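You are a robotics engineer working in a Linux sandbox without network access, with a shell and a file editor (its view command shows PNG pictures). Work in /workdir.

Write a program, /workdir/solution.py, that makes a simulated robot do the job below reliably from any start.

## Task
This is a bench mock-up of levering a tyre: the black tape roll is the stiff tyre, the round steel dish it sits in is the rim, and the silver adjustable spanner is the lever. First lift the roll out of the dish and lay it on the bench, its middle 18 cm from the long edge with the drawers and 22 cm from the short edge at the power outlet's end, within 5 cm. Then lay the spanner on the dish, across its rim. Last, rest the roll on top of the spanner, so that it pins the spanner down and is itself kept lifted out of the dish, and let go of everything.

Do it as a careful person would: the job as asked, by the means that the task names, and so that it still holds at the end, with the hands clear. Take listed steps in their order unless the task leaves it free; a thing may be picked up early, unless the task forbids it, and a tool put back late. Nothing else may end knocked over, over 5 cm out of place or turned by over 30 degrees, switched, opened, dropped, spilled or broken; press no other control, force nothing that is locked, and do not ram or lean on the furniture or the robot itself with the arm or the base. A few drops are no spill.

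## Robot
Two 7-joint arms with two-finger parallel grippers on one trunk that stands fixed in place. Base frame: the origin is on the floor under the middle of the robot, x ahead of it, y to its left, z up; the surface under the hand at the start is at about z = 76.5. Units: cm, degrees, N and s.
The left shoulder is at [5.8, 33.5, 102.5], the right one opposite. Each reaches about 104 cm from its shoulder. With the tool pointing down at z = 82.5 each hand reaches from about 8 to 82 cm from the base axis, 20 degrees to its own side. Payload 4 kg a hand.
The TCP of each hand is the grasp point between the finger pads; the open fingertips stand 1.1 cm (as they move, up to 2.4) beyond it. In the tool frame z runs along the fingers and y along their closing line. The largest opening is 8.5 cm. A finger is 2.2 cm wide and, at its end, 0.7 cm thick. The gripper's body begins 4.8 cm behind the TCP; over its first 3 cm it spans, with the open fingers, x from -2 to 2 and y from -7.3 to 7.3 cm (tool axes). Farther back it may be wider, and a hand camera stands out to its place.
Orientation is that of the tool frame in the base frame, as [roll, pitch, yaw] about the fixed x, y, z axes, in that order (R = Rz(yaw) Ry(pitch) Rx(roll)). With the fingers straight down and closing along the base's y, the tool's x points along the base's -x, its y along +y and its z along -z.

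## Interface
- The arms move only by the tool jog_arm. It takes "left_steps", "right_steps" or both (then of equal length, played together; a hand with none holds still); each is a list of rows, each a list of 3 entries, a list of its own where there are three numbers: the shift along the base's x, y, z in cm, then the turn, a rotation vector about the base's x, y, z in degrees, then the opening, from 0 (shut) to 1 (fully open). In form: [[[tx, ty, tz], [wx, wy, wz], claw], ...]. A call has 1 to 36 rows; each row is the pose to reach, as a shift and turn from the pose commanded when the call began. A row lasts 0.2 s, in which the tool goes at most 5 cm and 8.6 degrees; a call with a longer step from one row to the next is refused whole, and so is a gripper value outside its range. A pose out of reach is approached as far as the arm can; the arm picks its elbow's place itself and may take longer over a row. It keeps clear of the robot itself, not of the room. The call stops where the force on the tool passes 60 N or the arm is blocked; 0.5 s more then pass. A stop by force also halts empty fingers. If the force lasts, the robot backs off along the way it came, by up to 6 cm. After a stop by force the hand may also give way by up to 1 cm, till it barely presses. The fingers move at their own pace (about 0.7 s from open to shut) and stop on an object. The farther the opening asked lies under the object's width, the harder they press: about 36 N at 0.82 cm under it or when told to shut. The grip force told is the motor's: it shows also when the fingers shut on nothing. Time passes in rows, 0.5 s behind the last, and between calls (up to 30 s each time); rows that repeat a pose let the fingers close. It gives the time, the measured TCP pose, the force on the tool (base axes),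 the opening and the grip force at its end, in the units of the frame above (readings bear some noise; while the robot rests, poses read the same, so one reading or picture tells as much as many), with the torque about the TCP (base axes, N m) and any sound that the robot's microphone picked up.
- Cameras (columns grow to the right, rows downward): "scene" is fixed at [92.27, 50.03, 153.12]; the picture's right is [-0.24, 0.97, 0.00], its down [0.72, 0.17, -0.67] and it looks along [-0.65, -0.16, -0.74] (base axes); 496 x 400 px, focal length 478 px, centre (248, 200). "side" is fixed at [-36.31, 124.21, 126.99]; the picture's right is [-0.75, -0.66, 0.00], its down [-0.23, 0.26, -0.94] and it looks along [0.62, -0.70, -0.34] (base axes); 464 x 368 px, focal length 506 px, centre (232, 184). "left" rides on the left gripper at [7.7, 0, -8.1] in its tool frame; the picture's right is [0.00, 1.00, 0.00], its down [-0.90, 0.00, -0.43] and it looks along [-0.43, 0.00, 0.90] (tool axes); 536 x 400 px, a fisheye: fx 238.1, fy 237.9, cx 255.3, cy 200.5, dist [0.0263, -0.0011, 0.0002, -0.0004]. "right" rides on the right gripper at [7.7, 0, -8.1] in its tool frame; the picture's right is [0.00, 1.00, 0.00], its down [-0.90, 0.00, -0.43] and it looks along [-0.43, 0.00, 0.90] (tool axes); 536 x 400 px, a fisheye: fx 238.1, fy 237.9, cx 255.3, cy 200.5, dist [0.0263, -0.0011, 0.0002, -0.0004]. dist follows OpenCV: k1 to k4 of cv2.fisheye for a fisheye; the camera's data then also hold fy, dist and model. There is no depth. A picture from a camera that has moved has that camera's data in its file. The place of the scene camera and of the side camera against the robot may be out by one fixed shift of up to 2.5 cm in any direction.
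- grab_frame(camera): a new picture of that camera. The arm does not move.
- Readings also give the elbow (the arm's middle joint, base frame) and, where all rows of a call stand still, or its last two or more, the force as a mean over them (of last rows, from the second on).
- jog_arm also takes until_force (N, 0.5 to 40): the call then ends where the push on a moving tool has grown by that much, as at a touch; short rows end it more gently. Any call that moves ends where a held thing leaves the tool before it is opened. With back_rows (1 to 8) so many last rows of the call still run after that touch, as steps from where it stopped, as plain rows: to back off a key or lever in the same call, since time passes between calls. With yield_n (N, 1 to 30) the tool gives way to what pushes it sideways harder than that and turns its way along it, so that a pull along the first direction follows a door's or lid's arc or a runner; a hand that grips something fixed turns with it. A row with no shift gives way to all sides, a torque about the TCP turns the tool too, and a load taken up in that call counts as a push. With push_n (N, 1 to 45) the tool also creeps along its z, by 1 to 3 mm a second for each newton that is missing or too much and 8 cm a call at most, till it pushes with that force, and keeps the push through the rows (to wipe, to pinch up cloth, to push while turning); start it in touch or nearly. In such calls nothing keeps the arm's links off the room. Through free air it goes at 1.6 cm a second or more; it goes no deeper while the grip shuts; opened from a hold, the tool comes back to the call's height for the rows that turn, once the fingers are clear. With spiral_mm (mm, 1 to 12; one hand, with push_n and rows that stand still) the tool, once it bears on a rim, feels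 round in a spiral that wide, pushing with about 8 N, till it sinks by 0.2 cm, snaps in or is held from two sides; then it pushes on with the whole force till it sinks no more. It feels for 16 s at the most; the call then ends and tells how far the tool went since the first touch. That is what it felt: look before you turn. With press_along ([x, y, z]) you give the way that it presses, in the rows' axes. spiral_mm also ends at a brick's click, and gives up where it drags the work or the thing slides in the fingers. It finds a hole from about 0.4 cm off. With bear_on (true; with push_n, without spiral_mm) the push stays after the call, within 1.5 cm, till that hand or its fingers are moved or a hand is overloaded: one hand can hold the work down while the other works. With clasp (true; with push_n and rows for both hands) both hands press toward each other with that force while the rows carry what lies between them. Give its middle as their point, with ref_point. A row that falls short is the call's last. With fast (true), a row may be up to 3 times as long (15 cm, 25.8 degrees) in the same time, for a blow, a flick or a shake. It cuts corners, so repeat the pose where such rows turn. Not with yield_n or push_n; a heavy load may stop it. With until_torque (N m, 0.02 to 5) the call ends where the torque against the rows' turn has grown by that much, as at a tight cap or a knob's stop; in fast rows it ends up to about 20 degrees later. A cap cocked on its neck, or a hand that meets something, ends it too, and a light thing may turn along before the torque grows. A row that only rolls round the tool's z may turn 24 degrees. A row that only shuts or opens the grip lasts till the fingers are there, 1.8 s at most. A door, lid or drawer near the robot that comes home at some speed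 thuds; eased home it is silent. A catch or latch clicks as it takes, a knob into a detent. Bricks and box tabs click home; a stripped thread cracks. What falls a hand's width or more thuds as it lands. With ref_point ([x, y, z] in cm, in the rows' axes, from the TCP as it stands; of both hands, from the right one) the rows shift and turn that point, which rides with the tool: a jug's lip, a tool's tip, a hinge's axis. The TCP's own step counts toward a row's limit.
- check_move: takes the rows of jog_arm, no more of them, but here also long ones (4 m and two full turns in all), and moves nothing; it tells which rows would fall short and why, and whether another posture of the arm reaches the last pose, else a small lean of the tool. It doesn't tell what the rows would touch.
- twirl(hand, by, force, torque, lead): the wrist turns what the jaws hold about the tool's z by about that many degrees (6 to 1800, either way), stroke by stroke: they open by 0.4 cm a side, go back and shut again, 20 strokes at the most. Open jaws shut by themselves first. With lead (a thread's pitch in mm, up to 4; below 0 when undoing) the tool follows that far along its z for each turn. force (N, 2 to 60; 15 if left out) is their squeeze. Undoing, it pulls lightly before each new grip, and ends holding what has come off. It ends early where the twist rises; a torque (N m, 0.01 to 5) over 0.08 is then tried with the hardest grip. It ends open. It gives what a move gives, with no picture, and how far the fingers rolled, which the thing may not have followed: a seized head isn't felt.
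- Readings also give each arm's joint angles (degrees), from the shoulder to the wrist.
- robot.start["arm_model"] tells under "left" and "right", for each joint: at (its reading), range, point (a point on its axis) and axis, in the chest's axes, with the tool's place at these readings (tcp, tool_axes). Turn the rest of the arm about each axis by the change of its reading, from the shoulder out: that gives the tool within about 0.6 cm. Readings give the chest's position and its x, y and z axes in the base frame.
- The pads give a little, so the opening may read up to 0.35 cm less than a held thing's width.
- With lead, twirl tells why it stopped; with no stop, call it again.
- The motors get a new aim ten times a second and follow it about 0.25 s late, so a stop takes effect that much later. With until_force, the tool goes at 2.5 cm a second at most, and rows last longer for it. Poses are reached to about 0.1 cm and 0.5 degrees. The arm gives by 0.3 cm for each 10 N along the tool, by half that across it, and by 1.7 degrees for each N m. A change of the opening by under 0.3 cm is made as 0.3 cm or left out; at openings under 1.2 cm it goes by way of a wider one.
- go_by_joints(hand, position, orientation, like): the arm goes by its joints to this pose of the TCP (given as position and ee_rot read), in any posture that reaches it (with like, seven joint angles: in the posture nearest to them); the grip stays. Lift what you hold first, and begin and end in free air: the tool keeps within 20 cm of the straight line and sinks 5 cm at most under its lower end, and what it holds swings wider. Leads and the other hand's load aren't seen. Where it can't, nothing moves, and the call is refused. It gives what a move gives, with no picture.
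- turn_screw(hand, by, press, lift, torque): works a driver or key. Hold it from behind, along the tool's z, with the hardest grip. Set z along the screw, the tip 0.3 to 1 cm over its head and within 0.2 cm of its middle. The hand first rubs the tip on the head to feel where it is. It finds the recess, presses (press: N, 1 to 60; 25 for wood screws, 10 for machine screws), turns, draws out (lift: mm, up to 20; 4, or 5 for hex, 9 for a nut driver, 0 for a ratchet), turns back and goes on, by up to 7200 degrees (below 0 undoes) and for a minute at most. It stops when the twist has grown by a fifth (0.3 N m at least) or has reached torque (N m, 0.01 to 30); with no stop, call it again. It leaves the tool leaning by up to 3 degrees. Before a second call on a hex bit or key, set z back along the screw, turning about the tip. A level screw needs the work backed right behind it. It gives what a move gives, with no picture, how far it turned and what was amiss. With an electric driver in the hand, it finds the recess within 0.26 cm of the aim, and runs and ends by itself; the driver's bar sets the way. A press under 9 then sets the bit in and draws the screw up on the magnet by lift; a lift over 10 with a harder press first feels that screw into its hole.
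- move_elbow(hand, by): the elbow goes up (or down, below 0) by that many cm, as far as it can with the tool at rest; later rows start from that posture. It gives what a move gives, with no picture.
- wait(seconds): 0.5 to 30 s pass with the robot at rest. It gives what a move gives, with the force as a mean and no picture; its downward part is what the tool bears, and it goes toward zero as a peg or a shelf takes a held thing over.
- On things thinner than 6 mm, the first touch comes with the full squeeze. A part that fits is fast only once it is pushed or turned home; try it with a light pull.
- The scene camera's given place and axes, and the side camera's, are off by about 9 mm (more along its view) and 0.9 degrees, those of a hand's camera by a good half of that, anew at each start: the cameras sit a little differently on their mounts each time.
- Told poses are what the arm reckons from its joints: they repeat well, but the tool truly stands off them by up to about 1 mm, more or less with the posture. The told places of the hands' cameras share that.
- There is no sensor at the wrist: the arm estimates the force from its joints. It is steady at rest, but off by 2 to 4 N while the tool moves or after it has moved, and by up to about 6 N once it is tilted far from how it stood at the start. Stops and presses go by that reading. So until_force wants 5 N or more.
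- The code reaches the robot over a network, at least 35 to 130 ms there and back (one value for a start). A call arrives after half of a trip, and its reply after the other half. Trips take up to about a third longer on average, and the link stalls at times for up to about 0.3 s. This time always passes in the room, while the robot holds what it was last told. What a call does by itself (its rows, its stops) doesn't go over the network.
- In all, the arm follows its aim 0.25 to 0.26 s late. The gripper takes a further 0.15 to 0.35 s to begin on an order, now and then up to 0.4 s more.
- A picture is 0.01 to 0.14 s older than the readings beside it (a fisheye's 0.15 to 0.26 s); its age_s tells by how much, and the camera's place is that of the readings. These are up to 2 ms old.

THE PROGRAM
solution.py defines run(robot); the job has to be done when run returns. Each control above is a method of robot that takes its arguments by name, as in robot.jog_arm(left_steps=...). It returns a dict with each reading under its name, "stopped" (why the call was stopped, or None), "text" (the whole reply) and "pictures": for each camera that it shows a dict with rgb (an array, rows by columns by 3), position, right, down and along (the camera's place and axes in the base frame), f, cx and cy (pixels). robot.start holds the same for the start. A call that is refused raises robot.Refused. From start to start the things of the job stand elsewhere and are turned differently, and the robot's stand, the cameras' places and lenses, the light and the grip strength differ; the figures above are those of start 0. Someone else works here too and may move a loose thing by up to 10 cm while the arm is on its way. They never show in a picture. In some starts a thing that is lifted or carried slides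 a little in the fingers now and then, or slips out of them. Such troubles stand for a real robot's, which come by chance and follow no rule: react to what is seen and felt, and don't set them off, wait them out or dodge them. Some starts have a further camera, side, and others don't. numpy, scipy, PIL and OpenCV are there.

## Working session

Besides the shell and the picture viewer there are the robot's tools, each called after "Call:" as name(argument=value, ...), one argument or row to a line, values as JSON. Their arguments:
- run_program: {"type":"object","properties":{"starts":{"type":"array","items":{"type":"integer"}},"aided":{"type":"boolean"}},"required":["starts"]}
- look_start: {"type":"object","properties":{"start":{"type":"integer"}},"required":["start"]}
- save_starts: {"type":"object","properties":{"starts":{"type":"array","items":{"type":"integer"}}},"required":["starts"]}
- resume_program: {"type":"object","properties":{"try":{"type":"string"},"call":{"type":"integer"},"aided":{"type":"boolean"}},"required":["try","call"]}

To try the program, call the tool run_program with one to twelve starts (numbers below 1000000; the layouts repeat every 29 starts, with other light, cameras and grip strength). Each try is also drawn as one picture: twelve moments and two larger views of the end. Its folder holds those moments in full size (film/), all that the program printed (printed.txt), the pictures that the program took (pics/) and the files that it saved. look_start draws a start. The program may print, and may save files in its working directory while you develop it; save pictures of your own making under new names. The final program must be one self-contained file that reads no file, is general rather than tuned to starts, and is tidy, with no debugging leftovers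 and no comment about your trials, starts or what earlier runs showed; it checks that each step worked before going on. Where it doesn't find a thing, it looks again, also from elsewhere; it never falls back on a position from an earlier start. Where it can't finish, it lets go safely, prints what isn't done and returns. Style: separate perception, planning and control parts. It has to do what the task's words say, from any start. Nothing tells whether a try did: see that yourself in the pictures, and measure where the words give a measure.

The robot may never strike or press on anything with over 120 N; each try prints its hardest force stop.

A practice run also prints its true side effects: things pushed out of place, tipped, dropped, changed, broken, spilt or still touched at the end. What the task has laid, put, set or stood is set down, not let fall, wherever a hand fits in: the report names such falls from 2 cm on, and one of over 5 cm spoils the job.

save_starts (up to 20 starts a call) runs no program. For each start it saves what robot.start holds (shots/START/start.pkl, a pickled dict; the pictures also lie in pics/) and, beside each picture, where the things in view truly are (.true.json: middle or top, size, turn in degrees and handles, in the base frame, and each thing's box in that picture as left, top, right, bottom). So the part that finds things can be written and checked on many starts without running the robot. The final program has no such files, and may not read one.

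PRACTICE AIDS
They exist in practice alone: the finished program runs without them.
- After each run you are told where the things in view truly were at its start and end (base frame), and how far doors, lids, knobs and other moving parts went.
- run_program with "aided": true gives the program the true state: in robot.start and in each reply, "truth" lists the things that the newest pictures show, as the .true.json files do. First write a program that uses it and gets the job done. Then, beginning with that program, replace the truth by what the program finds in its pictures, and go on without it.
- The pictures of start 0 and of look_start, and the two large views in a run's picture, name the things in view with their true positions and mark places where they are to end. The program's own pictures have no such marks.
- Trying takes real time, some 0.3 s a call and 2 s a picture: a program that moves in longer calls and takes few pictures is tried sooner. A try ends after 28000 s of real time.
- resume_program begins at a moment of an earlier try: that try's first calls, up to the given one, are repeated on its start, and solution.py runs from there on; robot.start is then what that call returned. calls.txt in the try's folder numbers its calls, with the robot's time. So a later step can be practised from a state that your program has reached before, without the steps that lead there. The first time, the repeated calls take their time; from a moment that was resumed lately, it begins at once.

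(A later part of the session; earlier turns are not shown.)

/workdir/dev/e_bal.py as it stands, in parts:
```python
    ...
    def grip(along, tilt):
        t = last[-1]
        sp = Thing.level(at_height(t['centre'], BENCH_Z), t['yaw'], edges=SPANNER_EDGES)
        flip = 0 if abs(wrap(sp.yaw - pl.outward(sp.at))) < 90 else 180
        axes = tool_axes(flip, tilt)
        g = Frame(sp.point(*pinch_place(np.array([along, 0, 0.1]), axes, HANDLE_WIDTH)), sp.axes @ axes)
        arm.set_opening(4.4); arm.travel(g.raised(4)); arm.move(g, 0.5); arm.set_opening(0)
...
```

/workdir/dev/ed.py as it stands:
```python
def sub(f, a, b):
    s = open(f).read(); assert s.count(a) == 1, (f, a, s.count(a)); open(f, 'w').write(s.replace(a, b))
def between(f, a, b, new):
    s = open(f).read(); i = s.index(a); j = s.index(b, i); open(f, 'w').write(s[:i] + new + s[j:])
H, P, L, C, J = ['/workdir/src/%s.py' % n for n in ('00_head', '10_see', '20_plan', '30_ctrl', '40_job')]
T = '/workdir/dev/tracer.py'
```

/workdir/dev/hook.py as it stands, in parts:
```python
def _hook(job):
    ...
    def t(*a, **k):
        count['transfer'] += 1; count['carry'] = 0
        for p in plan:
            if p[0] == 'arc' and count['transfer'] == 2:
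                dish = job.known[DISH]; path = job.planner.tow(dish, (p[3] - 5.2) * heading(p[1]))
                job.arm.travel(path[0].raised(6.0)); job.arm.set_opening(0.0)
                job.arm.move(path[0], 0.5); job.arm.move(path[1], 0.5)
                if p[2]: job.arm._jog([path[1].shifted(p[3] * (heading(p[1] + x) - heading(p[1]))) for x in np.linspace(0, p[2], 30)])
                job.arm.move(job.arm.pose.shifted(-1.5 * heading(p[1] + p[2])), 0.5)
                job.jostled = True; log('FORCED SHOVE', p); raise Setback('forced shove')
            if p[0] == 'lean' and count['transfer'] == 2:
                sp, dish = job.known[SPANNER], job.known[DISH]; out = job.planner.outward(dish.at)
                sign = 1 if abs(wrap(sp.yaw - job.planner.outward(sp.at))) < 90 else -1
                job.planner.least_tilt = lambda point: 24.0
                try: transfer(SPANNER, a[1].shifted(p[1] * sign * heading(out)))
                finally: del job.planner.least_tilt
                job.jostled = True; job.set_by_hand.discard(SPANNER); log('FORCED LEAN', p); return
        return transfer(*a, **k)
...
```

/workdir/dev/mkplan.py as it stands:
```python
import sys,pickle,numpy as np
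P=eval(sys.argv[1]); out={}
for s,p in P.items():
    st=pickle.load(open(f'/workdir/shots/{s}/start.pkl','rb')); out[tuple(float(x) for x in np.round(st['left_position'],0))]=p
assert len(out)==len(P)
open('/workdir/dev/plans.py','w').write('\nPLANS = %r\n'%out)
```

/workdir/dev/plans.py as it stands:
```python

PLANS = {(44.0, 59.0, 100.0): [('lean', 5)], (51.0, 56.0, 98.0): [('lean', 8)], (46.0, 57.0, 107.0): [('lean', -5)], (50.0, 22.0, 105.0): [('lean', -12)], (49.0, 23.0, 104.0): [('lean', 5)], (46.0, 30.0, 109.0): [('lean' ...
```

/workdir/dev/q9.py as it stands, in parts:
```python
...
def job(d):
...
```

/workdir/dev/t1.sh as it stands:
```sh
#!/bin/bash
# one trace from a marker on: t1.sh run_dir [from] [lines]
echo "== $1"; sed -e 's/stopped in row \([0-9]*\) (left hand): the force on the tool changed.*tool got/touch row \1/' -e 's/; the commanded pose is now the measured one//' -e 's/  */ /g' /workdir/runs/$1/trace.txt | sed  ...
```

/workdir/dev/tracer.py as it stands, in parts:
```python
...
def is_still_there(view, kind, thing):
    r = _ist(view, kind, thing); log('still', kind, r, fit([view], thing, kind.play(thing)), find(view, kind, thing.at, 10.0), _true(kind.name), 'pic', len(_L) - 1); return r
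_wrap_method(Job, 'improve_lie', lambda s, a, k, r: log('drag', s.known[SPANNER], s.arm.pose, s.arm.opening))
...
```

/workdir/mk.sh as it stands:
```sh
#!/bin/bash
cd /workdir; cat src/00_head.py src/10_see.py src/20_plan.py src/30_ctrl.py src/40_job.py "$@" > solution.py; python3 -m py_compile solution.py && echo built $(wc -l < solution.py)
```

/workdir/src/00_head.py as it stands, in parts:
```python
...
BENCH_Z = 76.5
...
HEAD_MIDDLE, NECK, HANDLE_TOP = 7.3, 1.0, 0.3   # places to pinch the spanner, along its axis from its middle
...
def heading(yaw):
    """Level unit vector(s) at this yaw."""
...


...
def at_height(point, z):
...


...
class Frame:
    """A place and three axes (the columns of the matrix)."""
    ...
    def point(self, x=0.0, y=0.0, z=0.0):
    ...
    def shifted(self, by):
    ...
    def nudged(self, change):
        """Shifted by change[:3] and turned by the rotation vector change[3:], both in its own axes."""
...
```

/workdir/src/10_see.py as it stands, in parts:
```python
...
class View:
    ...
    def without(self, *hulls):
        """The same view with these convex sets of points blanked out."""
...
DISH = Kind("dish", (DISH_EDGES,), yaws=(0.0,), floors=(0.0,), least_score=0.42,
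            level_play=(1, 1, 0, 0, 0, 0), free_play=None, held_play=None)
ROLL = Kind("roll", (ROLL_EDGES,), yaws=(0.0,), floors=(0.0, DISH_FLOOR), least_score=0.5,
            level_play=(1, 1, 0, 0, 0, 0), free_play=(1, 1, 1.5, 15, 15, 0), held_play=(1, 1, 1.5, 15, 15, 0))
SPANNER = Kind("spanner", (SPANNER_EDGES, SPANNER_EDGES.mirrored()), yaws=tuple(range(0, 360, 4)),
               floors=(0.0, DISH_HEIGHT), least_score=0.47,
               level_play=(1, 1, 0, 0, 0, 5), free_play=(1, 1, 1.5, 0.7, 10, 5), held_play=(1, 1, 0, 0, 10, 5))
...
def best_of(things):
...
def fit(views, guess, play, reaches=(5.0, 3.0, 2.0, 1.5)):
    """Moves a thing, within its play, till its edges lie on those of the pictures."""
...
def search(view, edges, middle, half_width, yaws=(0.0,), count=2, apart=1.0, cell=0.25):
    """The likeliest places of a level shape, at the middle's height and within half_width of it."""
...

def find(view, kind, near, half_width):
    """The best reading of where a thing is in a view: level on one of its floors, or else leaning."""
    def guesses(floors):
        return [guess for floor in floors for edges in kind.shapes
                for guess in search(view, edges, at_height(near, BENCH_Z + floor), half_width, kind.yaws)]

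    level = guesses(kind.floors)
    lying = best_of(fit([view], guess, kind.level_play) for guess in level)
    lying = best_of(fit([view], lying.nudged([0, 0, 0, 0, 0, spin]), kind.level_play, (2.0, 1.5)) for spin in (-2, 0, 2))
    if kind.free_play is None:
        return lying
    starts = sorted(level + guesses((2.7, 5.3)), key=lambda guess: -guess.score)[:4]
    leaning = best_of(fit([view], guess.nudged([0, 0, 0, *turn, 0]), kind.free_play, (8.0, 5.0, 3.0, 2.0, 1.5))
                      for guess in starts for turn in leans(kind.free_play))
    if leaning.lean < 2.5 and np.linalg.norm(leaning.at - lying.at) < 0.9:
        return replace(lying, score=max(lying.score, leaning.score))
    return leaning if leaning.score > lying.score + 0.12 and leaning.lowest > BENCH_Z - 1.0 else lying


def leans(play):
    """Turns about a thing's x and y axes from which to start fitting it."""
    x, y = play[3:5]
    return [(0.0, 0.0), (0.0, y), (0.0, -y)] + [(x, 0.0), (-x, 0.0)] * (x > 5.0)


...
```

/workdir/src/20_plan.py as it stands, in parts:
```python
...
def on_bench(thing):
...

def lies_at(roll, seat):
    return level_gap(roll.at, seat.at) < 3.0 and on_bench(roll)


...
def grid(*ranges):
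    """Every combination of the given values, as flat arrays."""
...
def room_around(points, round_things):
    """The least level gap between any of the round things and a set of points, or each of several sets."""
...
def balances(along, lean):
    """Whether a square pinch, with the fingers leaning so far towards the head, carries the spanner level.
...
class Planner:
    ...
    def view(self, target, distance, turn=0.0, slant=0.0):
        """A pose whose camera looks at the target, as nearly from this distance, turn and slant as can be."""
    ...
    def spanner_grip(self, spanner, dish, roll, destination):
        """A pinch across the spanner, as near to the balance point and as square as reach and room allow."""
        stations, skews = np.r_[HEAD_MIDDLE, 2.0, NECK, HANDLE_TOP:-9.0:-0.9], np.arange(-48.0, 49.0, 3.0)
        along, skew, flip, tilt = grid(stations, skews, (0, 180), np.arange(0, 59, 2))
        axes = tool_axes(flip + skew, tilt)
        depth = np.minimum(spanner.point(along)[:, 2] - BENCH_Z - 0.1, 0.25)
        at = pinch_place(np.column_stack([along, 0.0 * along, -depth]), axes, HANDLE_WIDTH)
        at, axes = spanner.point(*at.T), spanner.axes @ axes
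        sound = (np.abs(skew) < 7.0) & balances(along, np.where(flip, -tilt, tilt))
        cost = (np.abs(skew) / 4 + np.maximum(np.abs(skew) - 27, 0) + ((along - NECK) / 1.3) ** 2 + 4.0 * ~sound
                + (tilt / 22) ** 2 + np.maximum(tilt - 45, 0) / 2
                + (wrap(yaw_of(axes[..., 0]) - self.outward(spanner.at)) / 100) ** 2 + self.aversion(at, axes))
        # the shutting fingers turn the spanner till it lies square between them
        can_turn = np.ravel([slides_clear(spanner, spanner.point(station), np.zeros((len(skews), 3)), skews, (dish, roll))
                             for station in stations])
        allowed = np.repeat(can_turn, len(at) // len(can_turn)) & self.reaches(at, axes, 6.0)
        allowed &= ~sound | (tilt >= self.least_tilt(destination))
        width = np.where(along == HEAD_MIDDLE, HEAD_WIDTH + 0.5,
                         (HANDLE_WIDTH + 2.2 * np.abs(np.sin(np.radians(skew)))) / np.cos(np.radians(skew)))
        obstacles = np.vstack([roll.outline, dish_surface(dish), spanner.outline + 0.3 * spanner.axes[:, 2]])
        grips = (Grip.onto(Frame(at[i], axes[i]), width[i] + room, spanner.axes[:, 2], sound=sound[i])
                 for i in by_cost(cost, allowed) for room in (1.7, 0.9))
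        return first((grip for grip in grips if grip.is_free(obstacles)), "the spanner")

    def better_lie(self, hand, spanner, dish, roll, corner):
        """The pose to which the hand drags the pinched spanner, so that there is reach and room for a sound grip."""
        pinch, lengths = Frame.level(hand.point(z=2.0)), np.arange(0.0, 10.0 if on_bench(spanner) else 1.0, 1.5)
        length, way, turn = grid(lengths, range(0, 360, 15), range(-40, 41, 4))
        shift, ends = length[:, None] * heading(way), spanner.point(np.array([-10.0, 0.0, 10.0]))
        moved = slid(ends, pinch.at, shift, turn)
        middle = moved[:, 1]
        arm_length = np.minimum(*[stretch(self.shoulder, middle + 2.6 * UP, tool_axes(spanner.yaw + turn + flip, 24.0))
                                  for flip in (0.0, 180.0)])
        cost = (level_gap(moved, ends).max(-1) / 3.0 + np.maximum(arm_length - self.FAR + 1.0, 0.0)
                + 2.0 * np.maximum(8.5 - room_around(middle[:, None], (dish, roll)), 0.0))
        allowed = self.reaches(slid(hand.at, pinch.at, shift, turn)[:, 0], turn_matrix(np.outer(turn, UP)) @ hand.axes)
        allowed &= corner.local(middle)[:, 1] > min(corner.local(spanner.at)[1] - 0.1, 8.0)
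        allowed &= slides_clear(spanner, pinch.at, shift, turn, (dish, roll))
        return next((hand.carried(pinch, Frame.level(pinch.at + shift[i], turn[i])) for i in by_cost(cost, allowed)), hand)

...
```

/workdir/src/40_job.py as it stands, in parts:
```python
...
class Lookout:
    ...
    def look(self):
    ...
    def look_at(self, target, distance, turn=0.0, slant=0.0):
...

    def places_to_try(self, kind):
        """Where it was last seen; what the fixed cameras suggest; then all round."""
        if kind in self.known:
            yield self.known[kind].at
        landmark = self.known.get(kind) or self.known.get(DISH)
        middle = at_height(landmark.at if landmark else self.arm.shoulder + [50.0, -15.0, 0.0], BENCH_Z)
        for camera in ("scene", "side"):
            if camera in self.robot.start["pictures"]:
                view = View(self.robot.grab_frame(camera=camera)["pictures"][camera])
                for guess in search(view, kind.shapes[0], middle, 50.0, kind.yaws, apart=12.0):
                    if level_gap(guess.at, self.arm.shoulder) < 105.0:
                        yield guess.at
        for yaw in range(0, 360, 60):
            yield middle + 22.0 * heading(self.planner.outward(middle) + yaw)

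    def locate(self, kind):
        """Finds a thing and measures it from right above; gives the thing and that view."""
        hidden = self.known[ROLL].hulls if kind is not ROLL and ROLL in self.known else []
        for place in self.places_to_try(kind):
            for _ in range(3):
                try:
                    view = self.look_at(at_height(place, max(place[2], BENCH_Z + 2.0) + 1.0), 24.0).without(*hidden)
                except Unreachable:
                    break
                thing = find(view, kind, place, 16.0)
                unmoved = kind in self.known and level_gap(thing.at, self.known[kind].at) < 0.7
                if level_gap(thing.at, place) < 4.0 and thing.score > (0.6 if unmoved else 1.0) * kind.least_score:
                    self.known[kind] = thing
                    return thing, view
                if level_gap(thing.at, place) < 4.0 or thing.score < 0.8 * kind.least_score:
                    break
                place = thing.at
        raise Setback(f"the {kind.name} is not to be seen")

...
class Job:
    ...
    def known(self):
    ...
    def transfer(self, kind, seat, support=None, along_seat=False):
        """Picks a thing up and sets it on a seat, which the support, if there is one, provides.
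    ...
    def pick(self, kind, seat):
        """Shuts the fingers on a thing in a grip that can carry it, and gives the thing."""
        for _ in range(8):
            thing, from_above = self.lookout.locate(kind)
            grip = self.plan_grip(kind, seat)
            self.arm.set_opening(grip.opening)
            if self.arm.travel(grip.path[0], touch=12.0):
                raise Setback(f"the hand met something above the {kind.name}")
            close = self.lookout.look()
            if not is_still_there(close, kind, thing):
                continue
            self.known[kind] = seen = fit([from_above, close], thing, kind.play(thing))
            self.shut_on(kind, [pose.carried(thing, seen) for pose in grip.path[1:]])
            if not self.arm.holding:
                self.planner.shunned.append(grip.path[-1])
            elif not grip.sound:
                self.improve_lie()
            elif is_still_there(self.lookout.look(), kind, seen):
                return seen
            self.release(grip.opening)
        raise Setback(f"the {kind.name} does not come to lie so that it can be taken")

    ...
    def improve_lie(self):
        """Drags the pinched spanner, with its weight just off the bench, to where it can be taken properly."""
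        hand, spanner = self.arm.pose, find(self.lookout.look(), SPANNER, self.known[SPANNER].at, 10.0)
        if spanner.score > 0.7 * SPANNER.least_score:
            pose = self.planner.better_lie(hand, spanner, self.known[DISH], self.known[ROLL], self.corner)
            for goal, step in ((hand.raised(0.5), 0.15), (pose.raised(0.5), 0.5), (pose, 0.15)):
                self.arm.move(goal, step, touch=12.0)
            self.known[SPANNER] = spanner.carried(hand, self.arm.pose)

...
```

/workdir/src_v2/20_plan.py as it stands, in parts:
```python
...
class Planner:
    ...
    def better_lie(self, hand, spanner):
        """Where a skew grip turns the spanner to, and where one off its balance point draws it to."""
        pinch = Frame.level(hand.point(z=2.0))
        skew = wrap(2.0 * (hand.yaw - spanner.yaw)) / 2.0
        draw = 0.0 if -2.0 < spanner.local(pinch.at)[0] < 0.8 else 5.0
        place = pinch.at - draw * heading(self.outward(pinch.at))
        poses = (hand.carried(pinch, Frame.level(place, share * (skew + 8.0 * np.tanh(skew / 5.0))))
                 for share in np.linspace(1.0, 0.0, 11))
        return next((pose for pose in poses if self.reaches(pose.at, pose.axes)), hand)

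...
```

```bash
cd /workdir && for s in 0 20 13; do dev/t1.sh 030_start$s FORCED 14; done; dev/t1.sh 030_start10 'locate spanner' 24
```

```text
== 030_start0
FORCED LEAN lean 5
t188 locate spanner <[39.53 42.41 80.7 ] y-119.9 l0.0 s0.79> TRUE [39.3, 42.5, 81.5] y-119.0 t0 pic 25
t191 locate dish <[43.91 43.21 76.5 ] y2.0 l0.0 s0.67> TRUE [44.0, 43.1, 78.6] y-90.0 t0 pic 26
t192 locate spanner <[39.52 42.43 80.7 ] y-119.8 l0.0 s0.79> TRUE [39.3, 42.5, 81.5] y-119.0 t0 pic 27
grip <[39.09 41.67 83.04] [60. 26. -0.]> o3.2 True local [ 0.87 -0. 2.34] skew 0.00
still spanner True <[39.4 42.44 80.7 ] y-119.4 l0.0 s0.64> <[39.76 42.73 80.7 ] y-115.9 l0.0 s0.75> TRUE [39.3, 42.5, 81.5] y-119.0 t0 pic 28
shut 2.13 36.30 [-0. 0.01 0.02]
still spanner True <[39.37 42.42 80.7 ] y-118.7 l0.0 s0.72> <[40.91 44.39 76.5 ] y-118.2 l0.0 s0.37 M> TRUE [39.4, 42.4, 81.5] y-119.0 t0 pic 29
held <[39.33 42.28 82.69] y-118.2 l0.5 s0.76> w 2.13 TRUE [39.3, 42.3, 83.5] y-119.0 t0 pic 30
held <[39.37 42.4 82.69] y-118.5 l1.2 s0.81> w 2.13 TRUE [39.3, 42.3, 83.5] y-119.0 t0 pic 31
held <[44.06 43.32 81.96] y-142.5 l7.8 s0.71> w 2.13 TRUE [44.3, 43.5, 82.8] y-143.0 t1 pic 32
still dish True <[43.89 43.16 76.5 ] y2.0 l0.0 s0.75> <[43.89 43.16 76.5 ] y-2.0 l0.0 s0.75> TRUE [44.0, 43.1, 78.6] y-90.0 t0 pic 32
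STOP touch row 9 <[44.19 43.38 83.54] [37. 20. 0.]> 2.13
STOP touch row 8 <[44.09 43.42 83.22] [37. 20. 0.]> 2.13
== 030_start20
FORCED LEAN lean -5
t196 locate spanner <[38.73 41.79 80.7 ] y-32.1 l0.0 s0.74> TRUE [38.8, 41.8, 81.3] y-32.0 t1 pic 25
t200 locate dish <[43.96 42.7 76.5 ] y2.0 l0.0 s0.63> TRUE [44.0, 42.9, 78.6] y-91.0 t0 pic 26
t202 locate spanner <[38.74 41.77 80.7 ] y-32.2 l0.0 s0.76> TRUE [38.8, 41.8, 81.3] y-32.0 t1 pic 27
grip <[39.44 41.32 82.93] [-29. 8. -0.]> o3.3 True local [ 0.83 -0.01 2.23] skew 3.00
still spanner True <[38.73 41.77 80.7 ] y-32.1 l0.0 s0.74> <[38.73 41.77 80.7 ] y-32.0 l0.0 s0.81> TRUE [38.8, 41.8, 81.3] y-32.0 t1 pic 28
shut 2.35 22.40 [-0. -0.05 -0.04]
still spanner True <[38.68 41.84 80.7 ] y-33.3 l0.0 s0.71> <[38.59 41.7 80.7 ] y-32.2 l0.0 s0.73> TRUE [38.7, 41.7, 81.3] y-32.0 t1 pic 29
held <[38.62 41.91 83.08] y-33.8 l3.7 s0.72> w 2.35 TRUE [38.7, 41.8, 83.3] y-32.0 t1 pic 30
held <[38.63 41.92 83.08] y-33.8 l3.7 s0.72> w 2.35 TRUE [38.7, 41.8, 83.4] y-32.0 t1 pic 31
held <[43.42 42.51 81.9 ] y10.4 l0.4 s0.78> w 2.35 TRUE [43.7, 42.5, 82.2] y11.0 t4 pic 32
still dish True <[43.92 42.66 76.5 ] y2.0 l0.0 s0.69> <[43.93 42.66 76.5 ] y0.0 l0.0 s0.69> TRUE [44.0, 42.9, 78.6] y-91.0 t0 pic 32
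STOP touch row 8 <[44.41 42.76 82.88] [14. 12. 0.]> 2.35
lower <[44.4 42.73 82.59] [14. 11. 1.]> [0.01 0.03 0.29] -2.60 0.50 -1.30 w 2.35
== 030_start13
FORCED LEAN lean 5
t174 locate spanner <[61.51 -2.3 80.7 ] y146.4 l0.0 s0.64> TRUE [61.5, -2.0, 80.6] y147.0 t11 pic 26
t177 locate dish <[65.07 -4.24 76.5 ] y2.0 l0.0 s0.73> TRUE [65.0, -4.2, 78.6] y-135.0 t0 pic 27
t178 locate spanner <[61.41 -2.25 80.44] y145.9 l8.4 s0.73> TRUE [61.5, -2.0, 80.6] y147.0 t11 pic 28
grip <[60.69 -1.75 82.85] [-34. 2. -0.]> o4.0 True local [ 1.22 -0. 2.25] skew 0.02
still spanner True <[61.1 -1.83 79.62] y146.7 l12.1 s0.72> <[61.39 -1.88 81.04] y146.6 l4.0 s0.60> TRUE [61.5, -2.0, 80.6] y147.0 t11 pic 29
shut 2.32 19.90 [-0.04 0.08 0.04]
still spanner True <[61.56 -2.23 80.17] y146.3 l10.8 s0.59> <[61.05 -1.69 80.7 ] y147.5 l0.0 s0.57> TRUE [61.5, -2.0, 80.6] y147.0 t11 pic 30
held <[61.74 -2.14 83.57] y147.6 l10.3 s0.67> w 2.32 TRUE [61.5, -2.1, 84.0] y147.0 t11 pic 31
held <[61.5 -2.05 83.61] y147.3 l7.6 s0.66> w 2.32 TRUE [61.5, -2.1, 83.9] y147.0 t11 pic 32
held <[65.07 -4.24 81.96] y147.6 l6.0 s0.61> w 2.32 TRUE [65.4, -4.6, 82.3] y147.0 t3 pic 33
still dish True <[65.11 -4.17 76.5 ] y2.0 l0.0 s0.75> <[65.11 -4.17 76.5 ] y2.0 l0.0 s0.75> TRUE [65.0, -4.2, 78.6] y-135.0 t0 pic 33
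STOP touch row 9 <[65.07 -4.43 83.12] [-33. 2. 0.]> 2.28
lower <[65.03 -4.42 83.06] [-33. 2. -0.]> [ 0.04 -0.01 0.06] 0.30 2.30 -0.90 w 2.28
== 030_start10
t120 locate spanner <[72.93 26.81 76.5 ] y-127.9 l0.0 s0.85> TRUE [72.8, 27.0, 77.3] y-128.0 t0 pic 17
t124 locate dish <[68.66 -1.03 76.5 ] y-2.0 l0.0 s0.76> TRUE [68.6, -0.9, 78.6] y-134.0 t0 pic 18
t128 locate spanner <[72.92 26.8 76.5 ] y-127.9 l0.0 s0.85> TRUE [72.8, 27.0, 77.3] y-128.0 t0 pic 19
grip <[71.98 25.59 79.19] [52. 24. -0.]> o4.0 True local [ 1.53 -0. 2.69] skew 0.00
still spanner True <[72.9 26.74 76.5 ] y-127.7 l0.0 s0.83> <[72.9 26.74 76.5 ] y-127.7 l0.0 s0.83> TRUE [72.8, 27.0, 77.3] y-128.0 t0 pic 20
shut 2.31 38.80 [-0.07 -0.06 0.01]
still spanner True <[72.99 26.7 76.5 ] y-127.5 l0.0 s0.69> <[72.99 26.7 76.5 ] y-127.5 l0.0 s0.70> TRUE [72.8, 26.9, 77.3] y-128.0 t0 pic 21
held <[72.98 26.68 81.94] y-127.5 l0.7 s0.70> w 2.31 TRUE [72.9, 26.9, 82.7] y-128.0 t0 pic 22
held <[62.23 2.45 81.91] y151.6 l0.3 s0.60> w 2.31 TRUE [62.3, 2.7, 82.7] y152.0 t1 pic 23
STOP touch row 11 <[60.64 3.47 83.23] [-28. 23. -0.]> 2.31
lower <[60.69 3.5 83.43] [-28. 23. -0.]> [-0.05 -0.03 -0.2 ] 0.10 0.20 -1.00 w 2.31
FORCED LEAN lean 8
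t175 locate spanner <[58.42 3.77 76.5 ] y142.1 l0.0 s0.60> TRUE [58.6, 3.9, 80.2] y143.0 t17 pic 25
t178 locate dish <[68.68 -0.99 76.5 ] y-2.0 l0.0 s0.74> TRUE [68.6, -0.9, 78.6] y-134.0 t0 pic 26
t182 locate spanner <[58.62 3.76 76.5 ] y142.7 l0.0 s0.61> TRUE [58.6, 3.9, 80.2] y143.0 t17 pic 27
grip <[57.58 4.55 79.14] [-37. 14. 0.]> o4.0 True local [ 1.31 -0. 2.64] skew 0.00
still spanner True <[58.52 3.81 76.5 ] y143.6 l0.0 s0.34> <[58.65 3.78 79.09] y143.9 l15.6 s0.71> TRUE [58.6, 3.9, 80.2] y143.0 t17 pic 28
shut 2.44 39.10 [-0.04 -0.05 0.02]
still spanner True <[58.85 3.63 76.5 ] y145.7 l0.0 s0.39> <[59.49 3.73 80.7 ] y-22.0 l0.0 s0.31 M> TRUE [58.6, 3.8, 80.2] y143.0 t17 pic 29
held <[57.39 4.8 81.88] y144.5 l5.7 s0.50> w 2.44 TRUE [58.6, 3.8, 85.6] y143.0 t17 pic 30
held <[56.93 5.27 82.94] y144.6 l10.8 s0.53> w 2.44 TRUE [58.6, 3.8, 86.7] y143.0 t17 pic 31
LET GO
t228 locate spanner <[58.42 3.67 76.5 ] y142.1 l0.0 s0.66> TRUE [58.4, 3.9, 80.2] y142.0 t17 pic 33
t233 locate dish <[68.67 -1. 76.5 ] y2.0 l0.0 s0.73> TRUE [68.6, -0.9, 78.6] y-134.0 t0 pic 34
```

```bash
cd /workdir && dev/t1.sh 030_start9 'locate spanner' 70 | grep -E 'grip|lie|LET' | head -24
```

```text
grip <[26.15 52.38 78.95] [81. -0. 0.]> o4.0 False local [ 0.3 -0. 2.45] skew 0.00
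lie <[26.11 52.37 78.98] [81. 0. 0.]> <[26.12 52.1 76.5 ] y81.1 l0.0 s0.83> TRUE [26.3, 52.4, 77.3] y81.0 t0 -> <[26.11 52.37 78.98] [81. 0. 0.]>
grip <[26.02 52.33 78.95] [81. -0. 0.]> o4.0 False local [ 0.3 -0. 2.45] skew 0.00
lie <[26.02 52.35 78.94] [81. 0. -0.]> <[26.02 52.11 76.5 ] y81.0 l0.0 s0.84> TRUE [26.2, 52.4, 77.3] y81.0 t0 -> <[26.02 52.35 78.94] [81. 0. -0.]>
grip <[26.11 52.31 78.95] [81. -0. 0.]> o4.0 False local [ 0.3 -0. 2.45] skew 0.00
lie <[26.21 52.4 78.97] [81. -0. 0.]> <[26.17 52.06 76.5 ] y80.8 l0.0 s0.83> TRUE [26.4, 52.3, 77.3] y81.0 t0 -> <[26.21 52.4 78.97] [81. -0. 0.]>
grip <[26.14 52.29 78.95] [81. -0. 0.]> o4.0 False local [ 0.3 -0. 2.45] skew 0.00
lie <[26.22 52.33 78.94] [81. -0. 0.]> <[26.17 52.03 76.5 ] y80.8 l0.0 s0.84> TRUE [26.4, 52.3, 77.3] y81.0 t0 -> <[26.22 52.33 78.94] [81. -0. 0.]>
grip <[26.27 52.32 78.95] [81. -0. 0.]> o4.0 False local [0.3 0. 2.45] skew 0.00
lie <[26.33 52.39 78.94] [80. -0. 0.]> <[26.33 52.04 76.5 ] y80.1 l0.0 s0.82> TRUE [26.5, 52.3, 77.3] y80.0 t0 -> <[26.33 52.39 78.94] [80. -0. 0.]>
grip <[26.28 52.28 78.95] [80. -0. 0.]> o4.0 False local [0.3 0. 2.45] skew 0.00
lie <[26.31 52.35 79.01] [80. -0. -0.]> <[26.31 52.01 76.5 ] y80.1 l0.0 s0.83> TRUE [26.5, 52.3, 77.3] y80.0 t0 -> <[26.31 52.35 79.01] [80. -0. -0.]>
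grip <[26.35 52.27 78.95] [80. -0. 0.]> o4.0 False local [0.3 0. 2.45] skew 0.00
lie <[26.38 52.34 78.97] [80. 0. -0.]> <[26.38 52. 76.5 ] y79.9 l0.0 s0.82> TRUE [26.5, 52.3, 77.3] y80.0 t0 -> <[26.38 52.34 78.97] [80. 0. -0.]>
grip <[26.41 52.27 78.95] [80. -0. 0.]> o4.0 False local [ 0.3 -0. 2.45] skew 0.00
lie <[26.45 52.32 78.97] [80. 0. -0.]> <[26.45 52.02 76.5 ] y79.7 l0.0 s0.84> TRUE [26.6, 52.3, 77.3] y80.0 t1 -> <[26.45 52.32 78.97] [80. 0. -0.]>
LET GO
grip <[26.65 52.95 78.95] [79. -0. 0.]> o4.0 True local [ 1. -0. 2.45] skew 0.00
grip <[39.21 16.61 79.26] [-20. -0. -0.]> o4.0 True local [-1.72 -4.29 2.76] skew -21.83
```

```bash
cd /workdir/dev && python3 - <<'EOF'
from ed import *
between(P,'def find(view, kind, near, half_width):','def leans(play):','''def find(views, kind, near, half_width):
    """The best reading of where a thing is in the views: level on one of its floors, or else leaning."""
    def guesses(floors):
        return [guess for floor in floors for edges in kind.shapes
                for guess in search(views[0], edges, at_height(near, BENCH_Z + floor), half_width, kind.yaws)]

    level = guesses(kind.floors)
    lying = best_of(fit(views, guess, kind.level_play) for guess in level)
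    lying = best_of(fit(views, lying.nudged([0, 0, 0, 0, 0, spin]), kind.level_play, (2.0, 1.5)) for spin in (-2, 0, 2))
    if kind.free_play is None:
        return lying
    starts = sorted(level + guesses((2.7, 5.3)), key=lambda guess: -guess.score)[:4]
    leaning = best_of(fit(views, guess.nudged([0, 0, 0, *turn, 0]), kind.free_play, (8.0, 5.0, 3.0, 2.0, 1.5))
                      for guess in starts for turn in leans(kind.free_play))
    if leaning.lean < 2.5 and np.linalg.norm(leaning.at - lying.at) < 0.9:
        return replace(lying, score=max(lying.score, leaning.score))
    return leaning if leaning.score > lying.score + 0.12 and leaning.lowest > BENCH_Z - 1.0 else lying


''')
sub(P,'find(view, kind, thing.at, 10.0)','find([view], kind, thing.at, 10.0)')
sub(T,'find(view, kind, thing.at, 10.0)','find([view], kind, thing.at, 10.0)')
sub(J,'''measures it from right above; gives the thing and that view."""''','''measures it from above; gives the thing and the views that show it."""''')
sub(J,'thing = find(view, kind, place, 16.0)','thing = find([view], kind, place, 16.0)')
sub(J,'''                    self.known[kind] = thing
                    return thing, view
''','''                    views = [view]
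                    if kind is SPANNER and not lies_free(thing, (self.known[DISH], self.known[ROLL])):
                        views.append(self.look_from_beside(thing).without(*hidden))
                        thing = find(views, kind, thing.at, 4.0)
                    self.known[kind] = thing
                    return thing, views
''')
sub(J,'''    def places_to_try(self, kind):''','''    def look_from_beside(self, thing):
        """A second view of a long thing, whose height and lean one view leaves in doubt."""
        across = heading(thing.yaw + 90.0)
        return self.look_at(thing.at + math.copysign(8.0, across @ (self.arm.shoulder - thing.at)) * across, 25.0)

    def places_to_try(self, kind):''')
sub(J,'fit([from_above, close], thing','fit([*from_above, close], thing')
sub(J,'find(self.lookout.look(), SPANNER,','find([self.lookout.look()], SPANNER,')
sub(J,'''            elif not grip.sound:
                self.improve_lie()
            elif is_still_there(self.lookout.look(), kind, seen):
                return seen
''','''            elif grip.sound and is_still_there(self.lookout.look(), kind, seen):
                return seen
            elif not grip.sound and on_bench(seen):
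                self.improve_lie()
''')
sub(L,'''def lies_at(roll, seat):''','''def lies_free(thing, round_things):
    return on_bench(thing) and room_around(thing.outline, round_things) > 0.5


def lies_at(roll, seat):''')
sub(L,'''        sound = (np.abs(skew) < 7.0) & balances(along, np.where(flip, -tilt, tilt))
''','''        ideal = (np.abs(skew) < 7.0) & balances(along, np.where(flip, -tilt, tilt))
        # off the bench it cannot be dragged to a better lie, so it is taken even if it will droop
        sound = ideal if on_bench(spanner) else (np.abs(skew) < 7.0) & (np.abs(along - NECK) < 3.0)
''')
sub(L,'4.0 * ~sound','4.0 * ~ideal')
sub(L,'''        pinch, lengths = Frame.level(hand.point(z=2.0)), np.arange(0.0, 10.0 if on_bench(spanner) else 1.0, 1.5)
        length, way, turn = grid(lengths, range(0, 360, 15), range(-40, 41, 4))
''','''        pinch = Frame.level(hand.point(z=2.0))
        length, way, turn = grid(np.arange(0.0, 10.0, 1.5), range(0, 360, 15), range(-40, 41, 4))
''')
sub('/workdir/dev/hook.py','''                job.planner.least_tilt = lambda point: 24.0
                try: transfer(SPANNER, a[1].shifted(p[1] * sign * heading(out)))
                finally: del job.planner.least_tilt
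''','''                transfer(SPANNER, a[1].shifted(p[1] * sign * heading(out)))
''')
EOF
python3 mkplan.py "{0:[('lean',6.5)],9:[('lean',8)],20:[('lean',-6.5)],13:[('lean',5)],10:[('lean',8)],11:[('lean',-5)],1:[('lean',-12)],21:[('lean',11)],15:[('lean',-8)],2:[('lean',-10)]}"; cd ..; ./mk.sh dev/tracer.py dev/hook.py dev/plans.py; cat dev/plans.py
```

```text
built 1407

PLANS = {(44.0, 59.0, 100.0): [('lean', 6.5)], (51.0, 56.0, 98.0): [('lean', 8)], (46.0, 57.0, 107.0): [('lean', -6.5)], (49.0, 23.0, 104.0): [('lean', 5)], (46.0, 30.0, 109.0): [('lean', 8)], (50.0, 22.0, 101.0): [('lean', -5)], (48.0, 26.0, 106.0): [('lean', -12)], (46.0, 29.0, 109.0): [('lean', 11)], (50.0, 21.0, 104.0): [('lean', -8)], (48.0, 26.0, 105.0): [('lean', -10)]}
```

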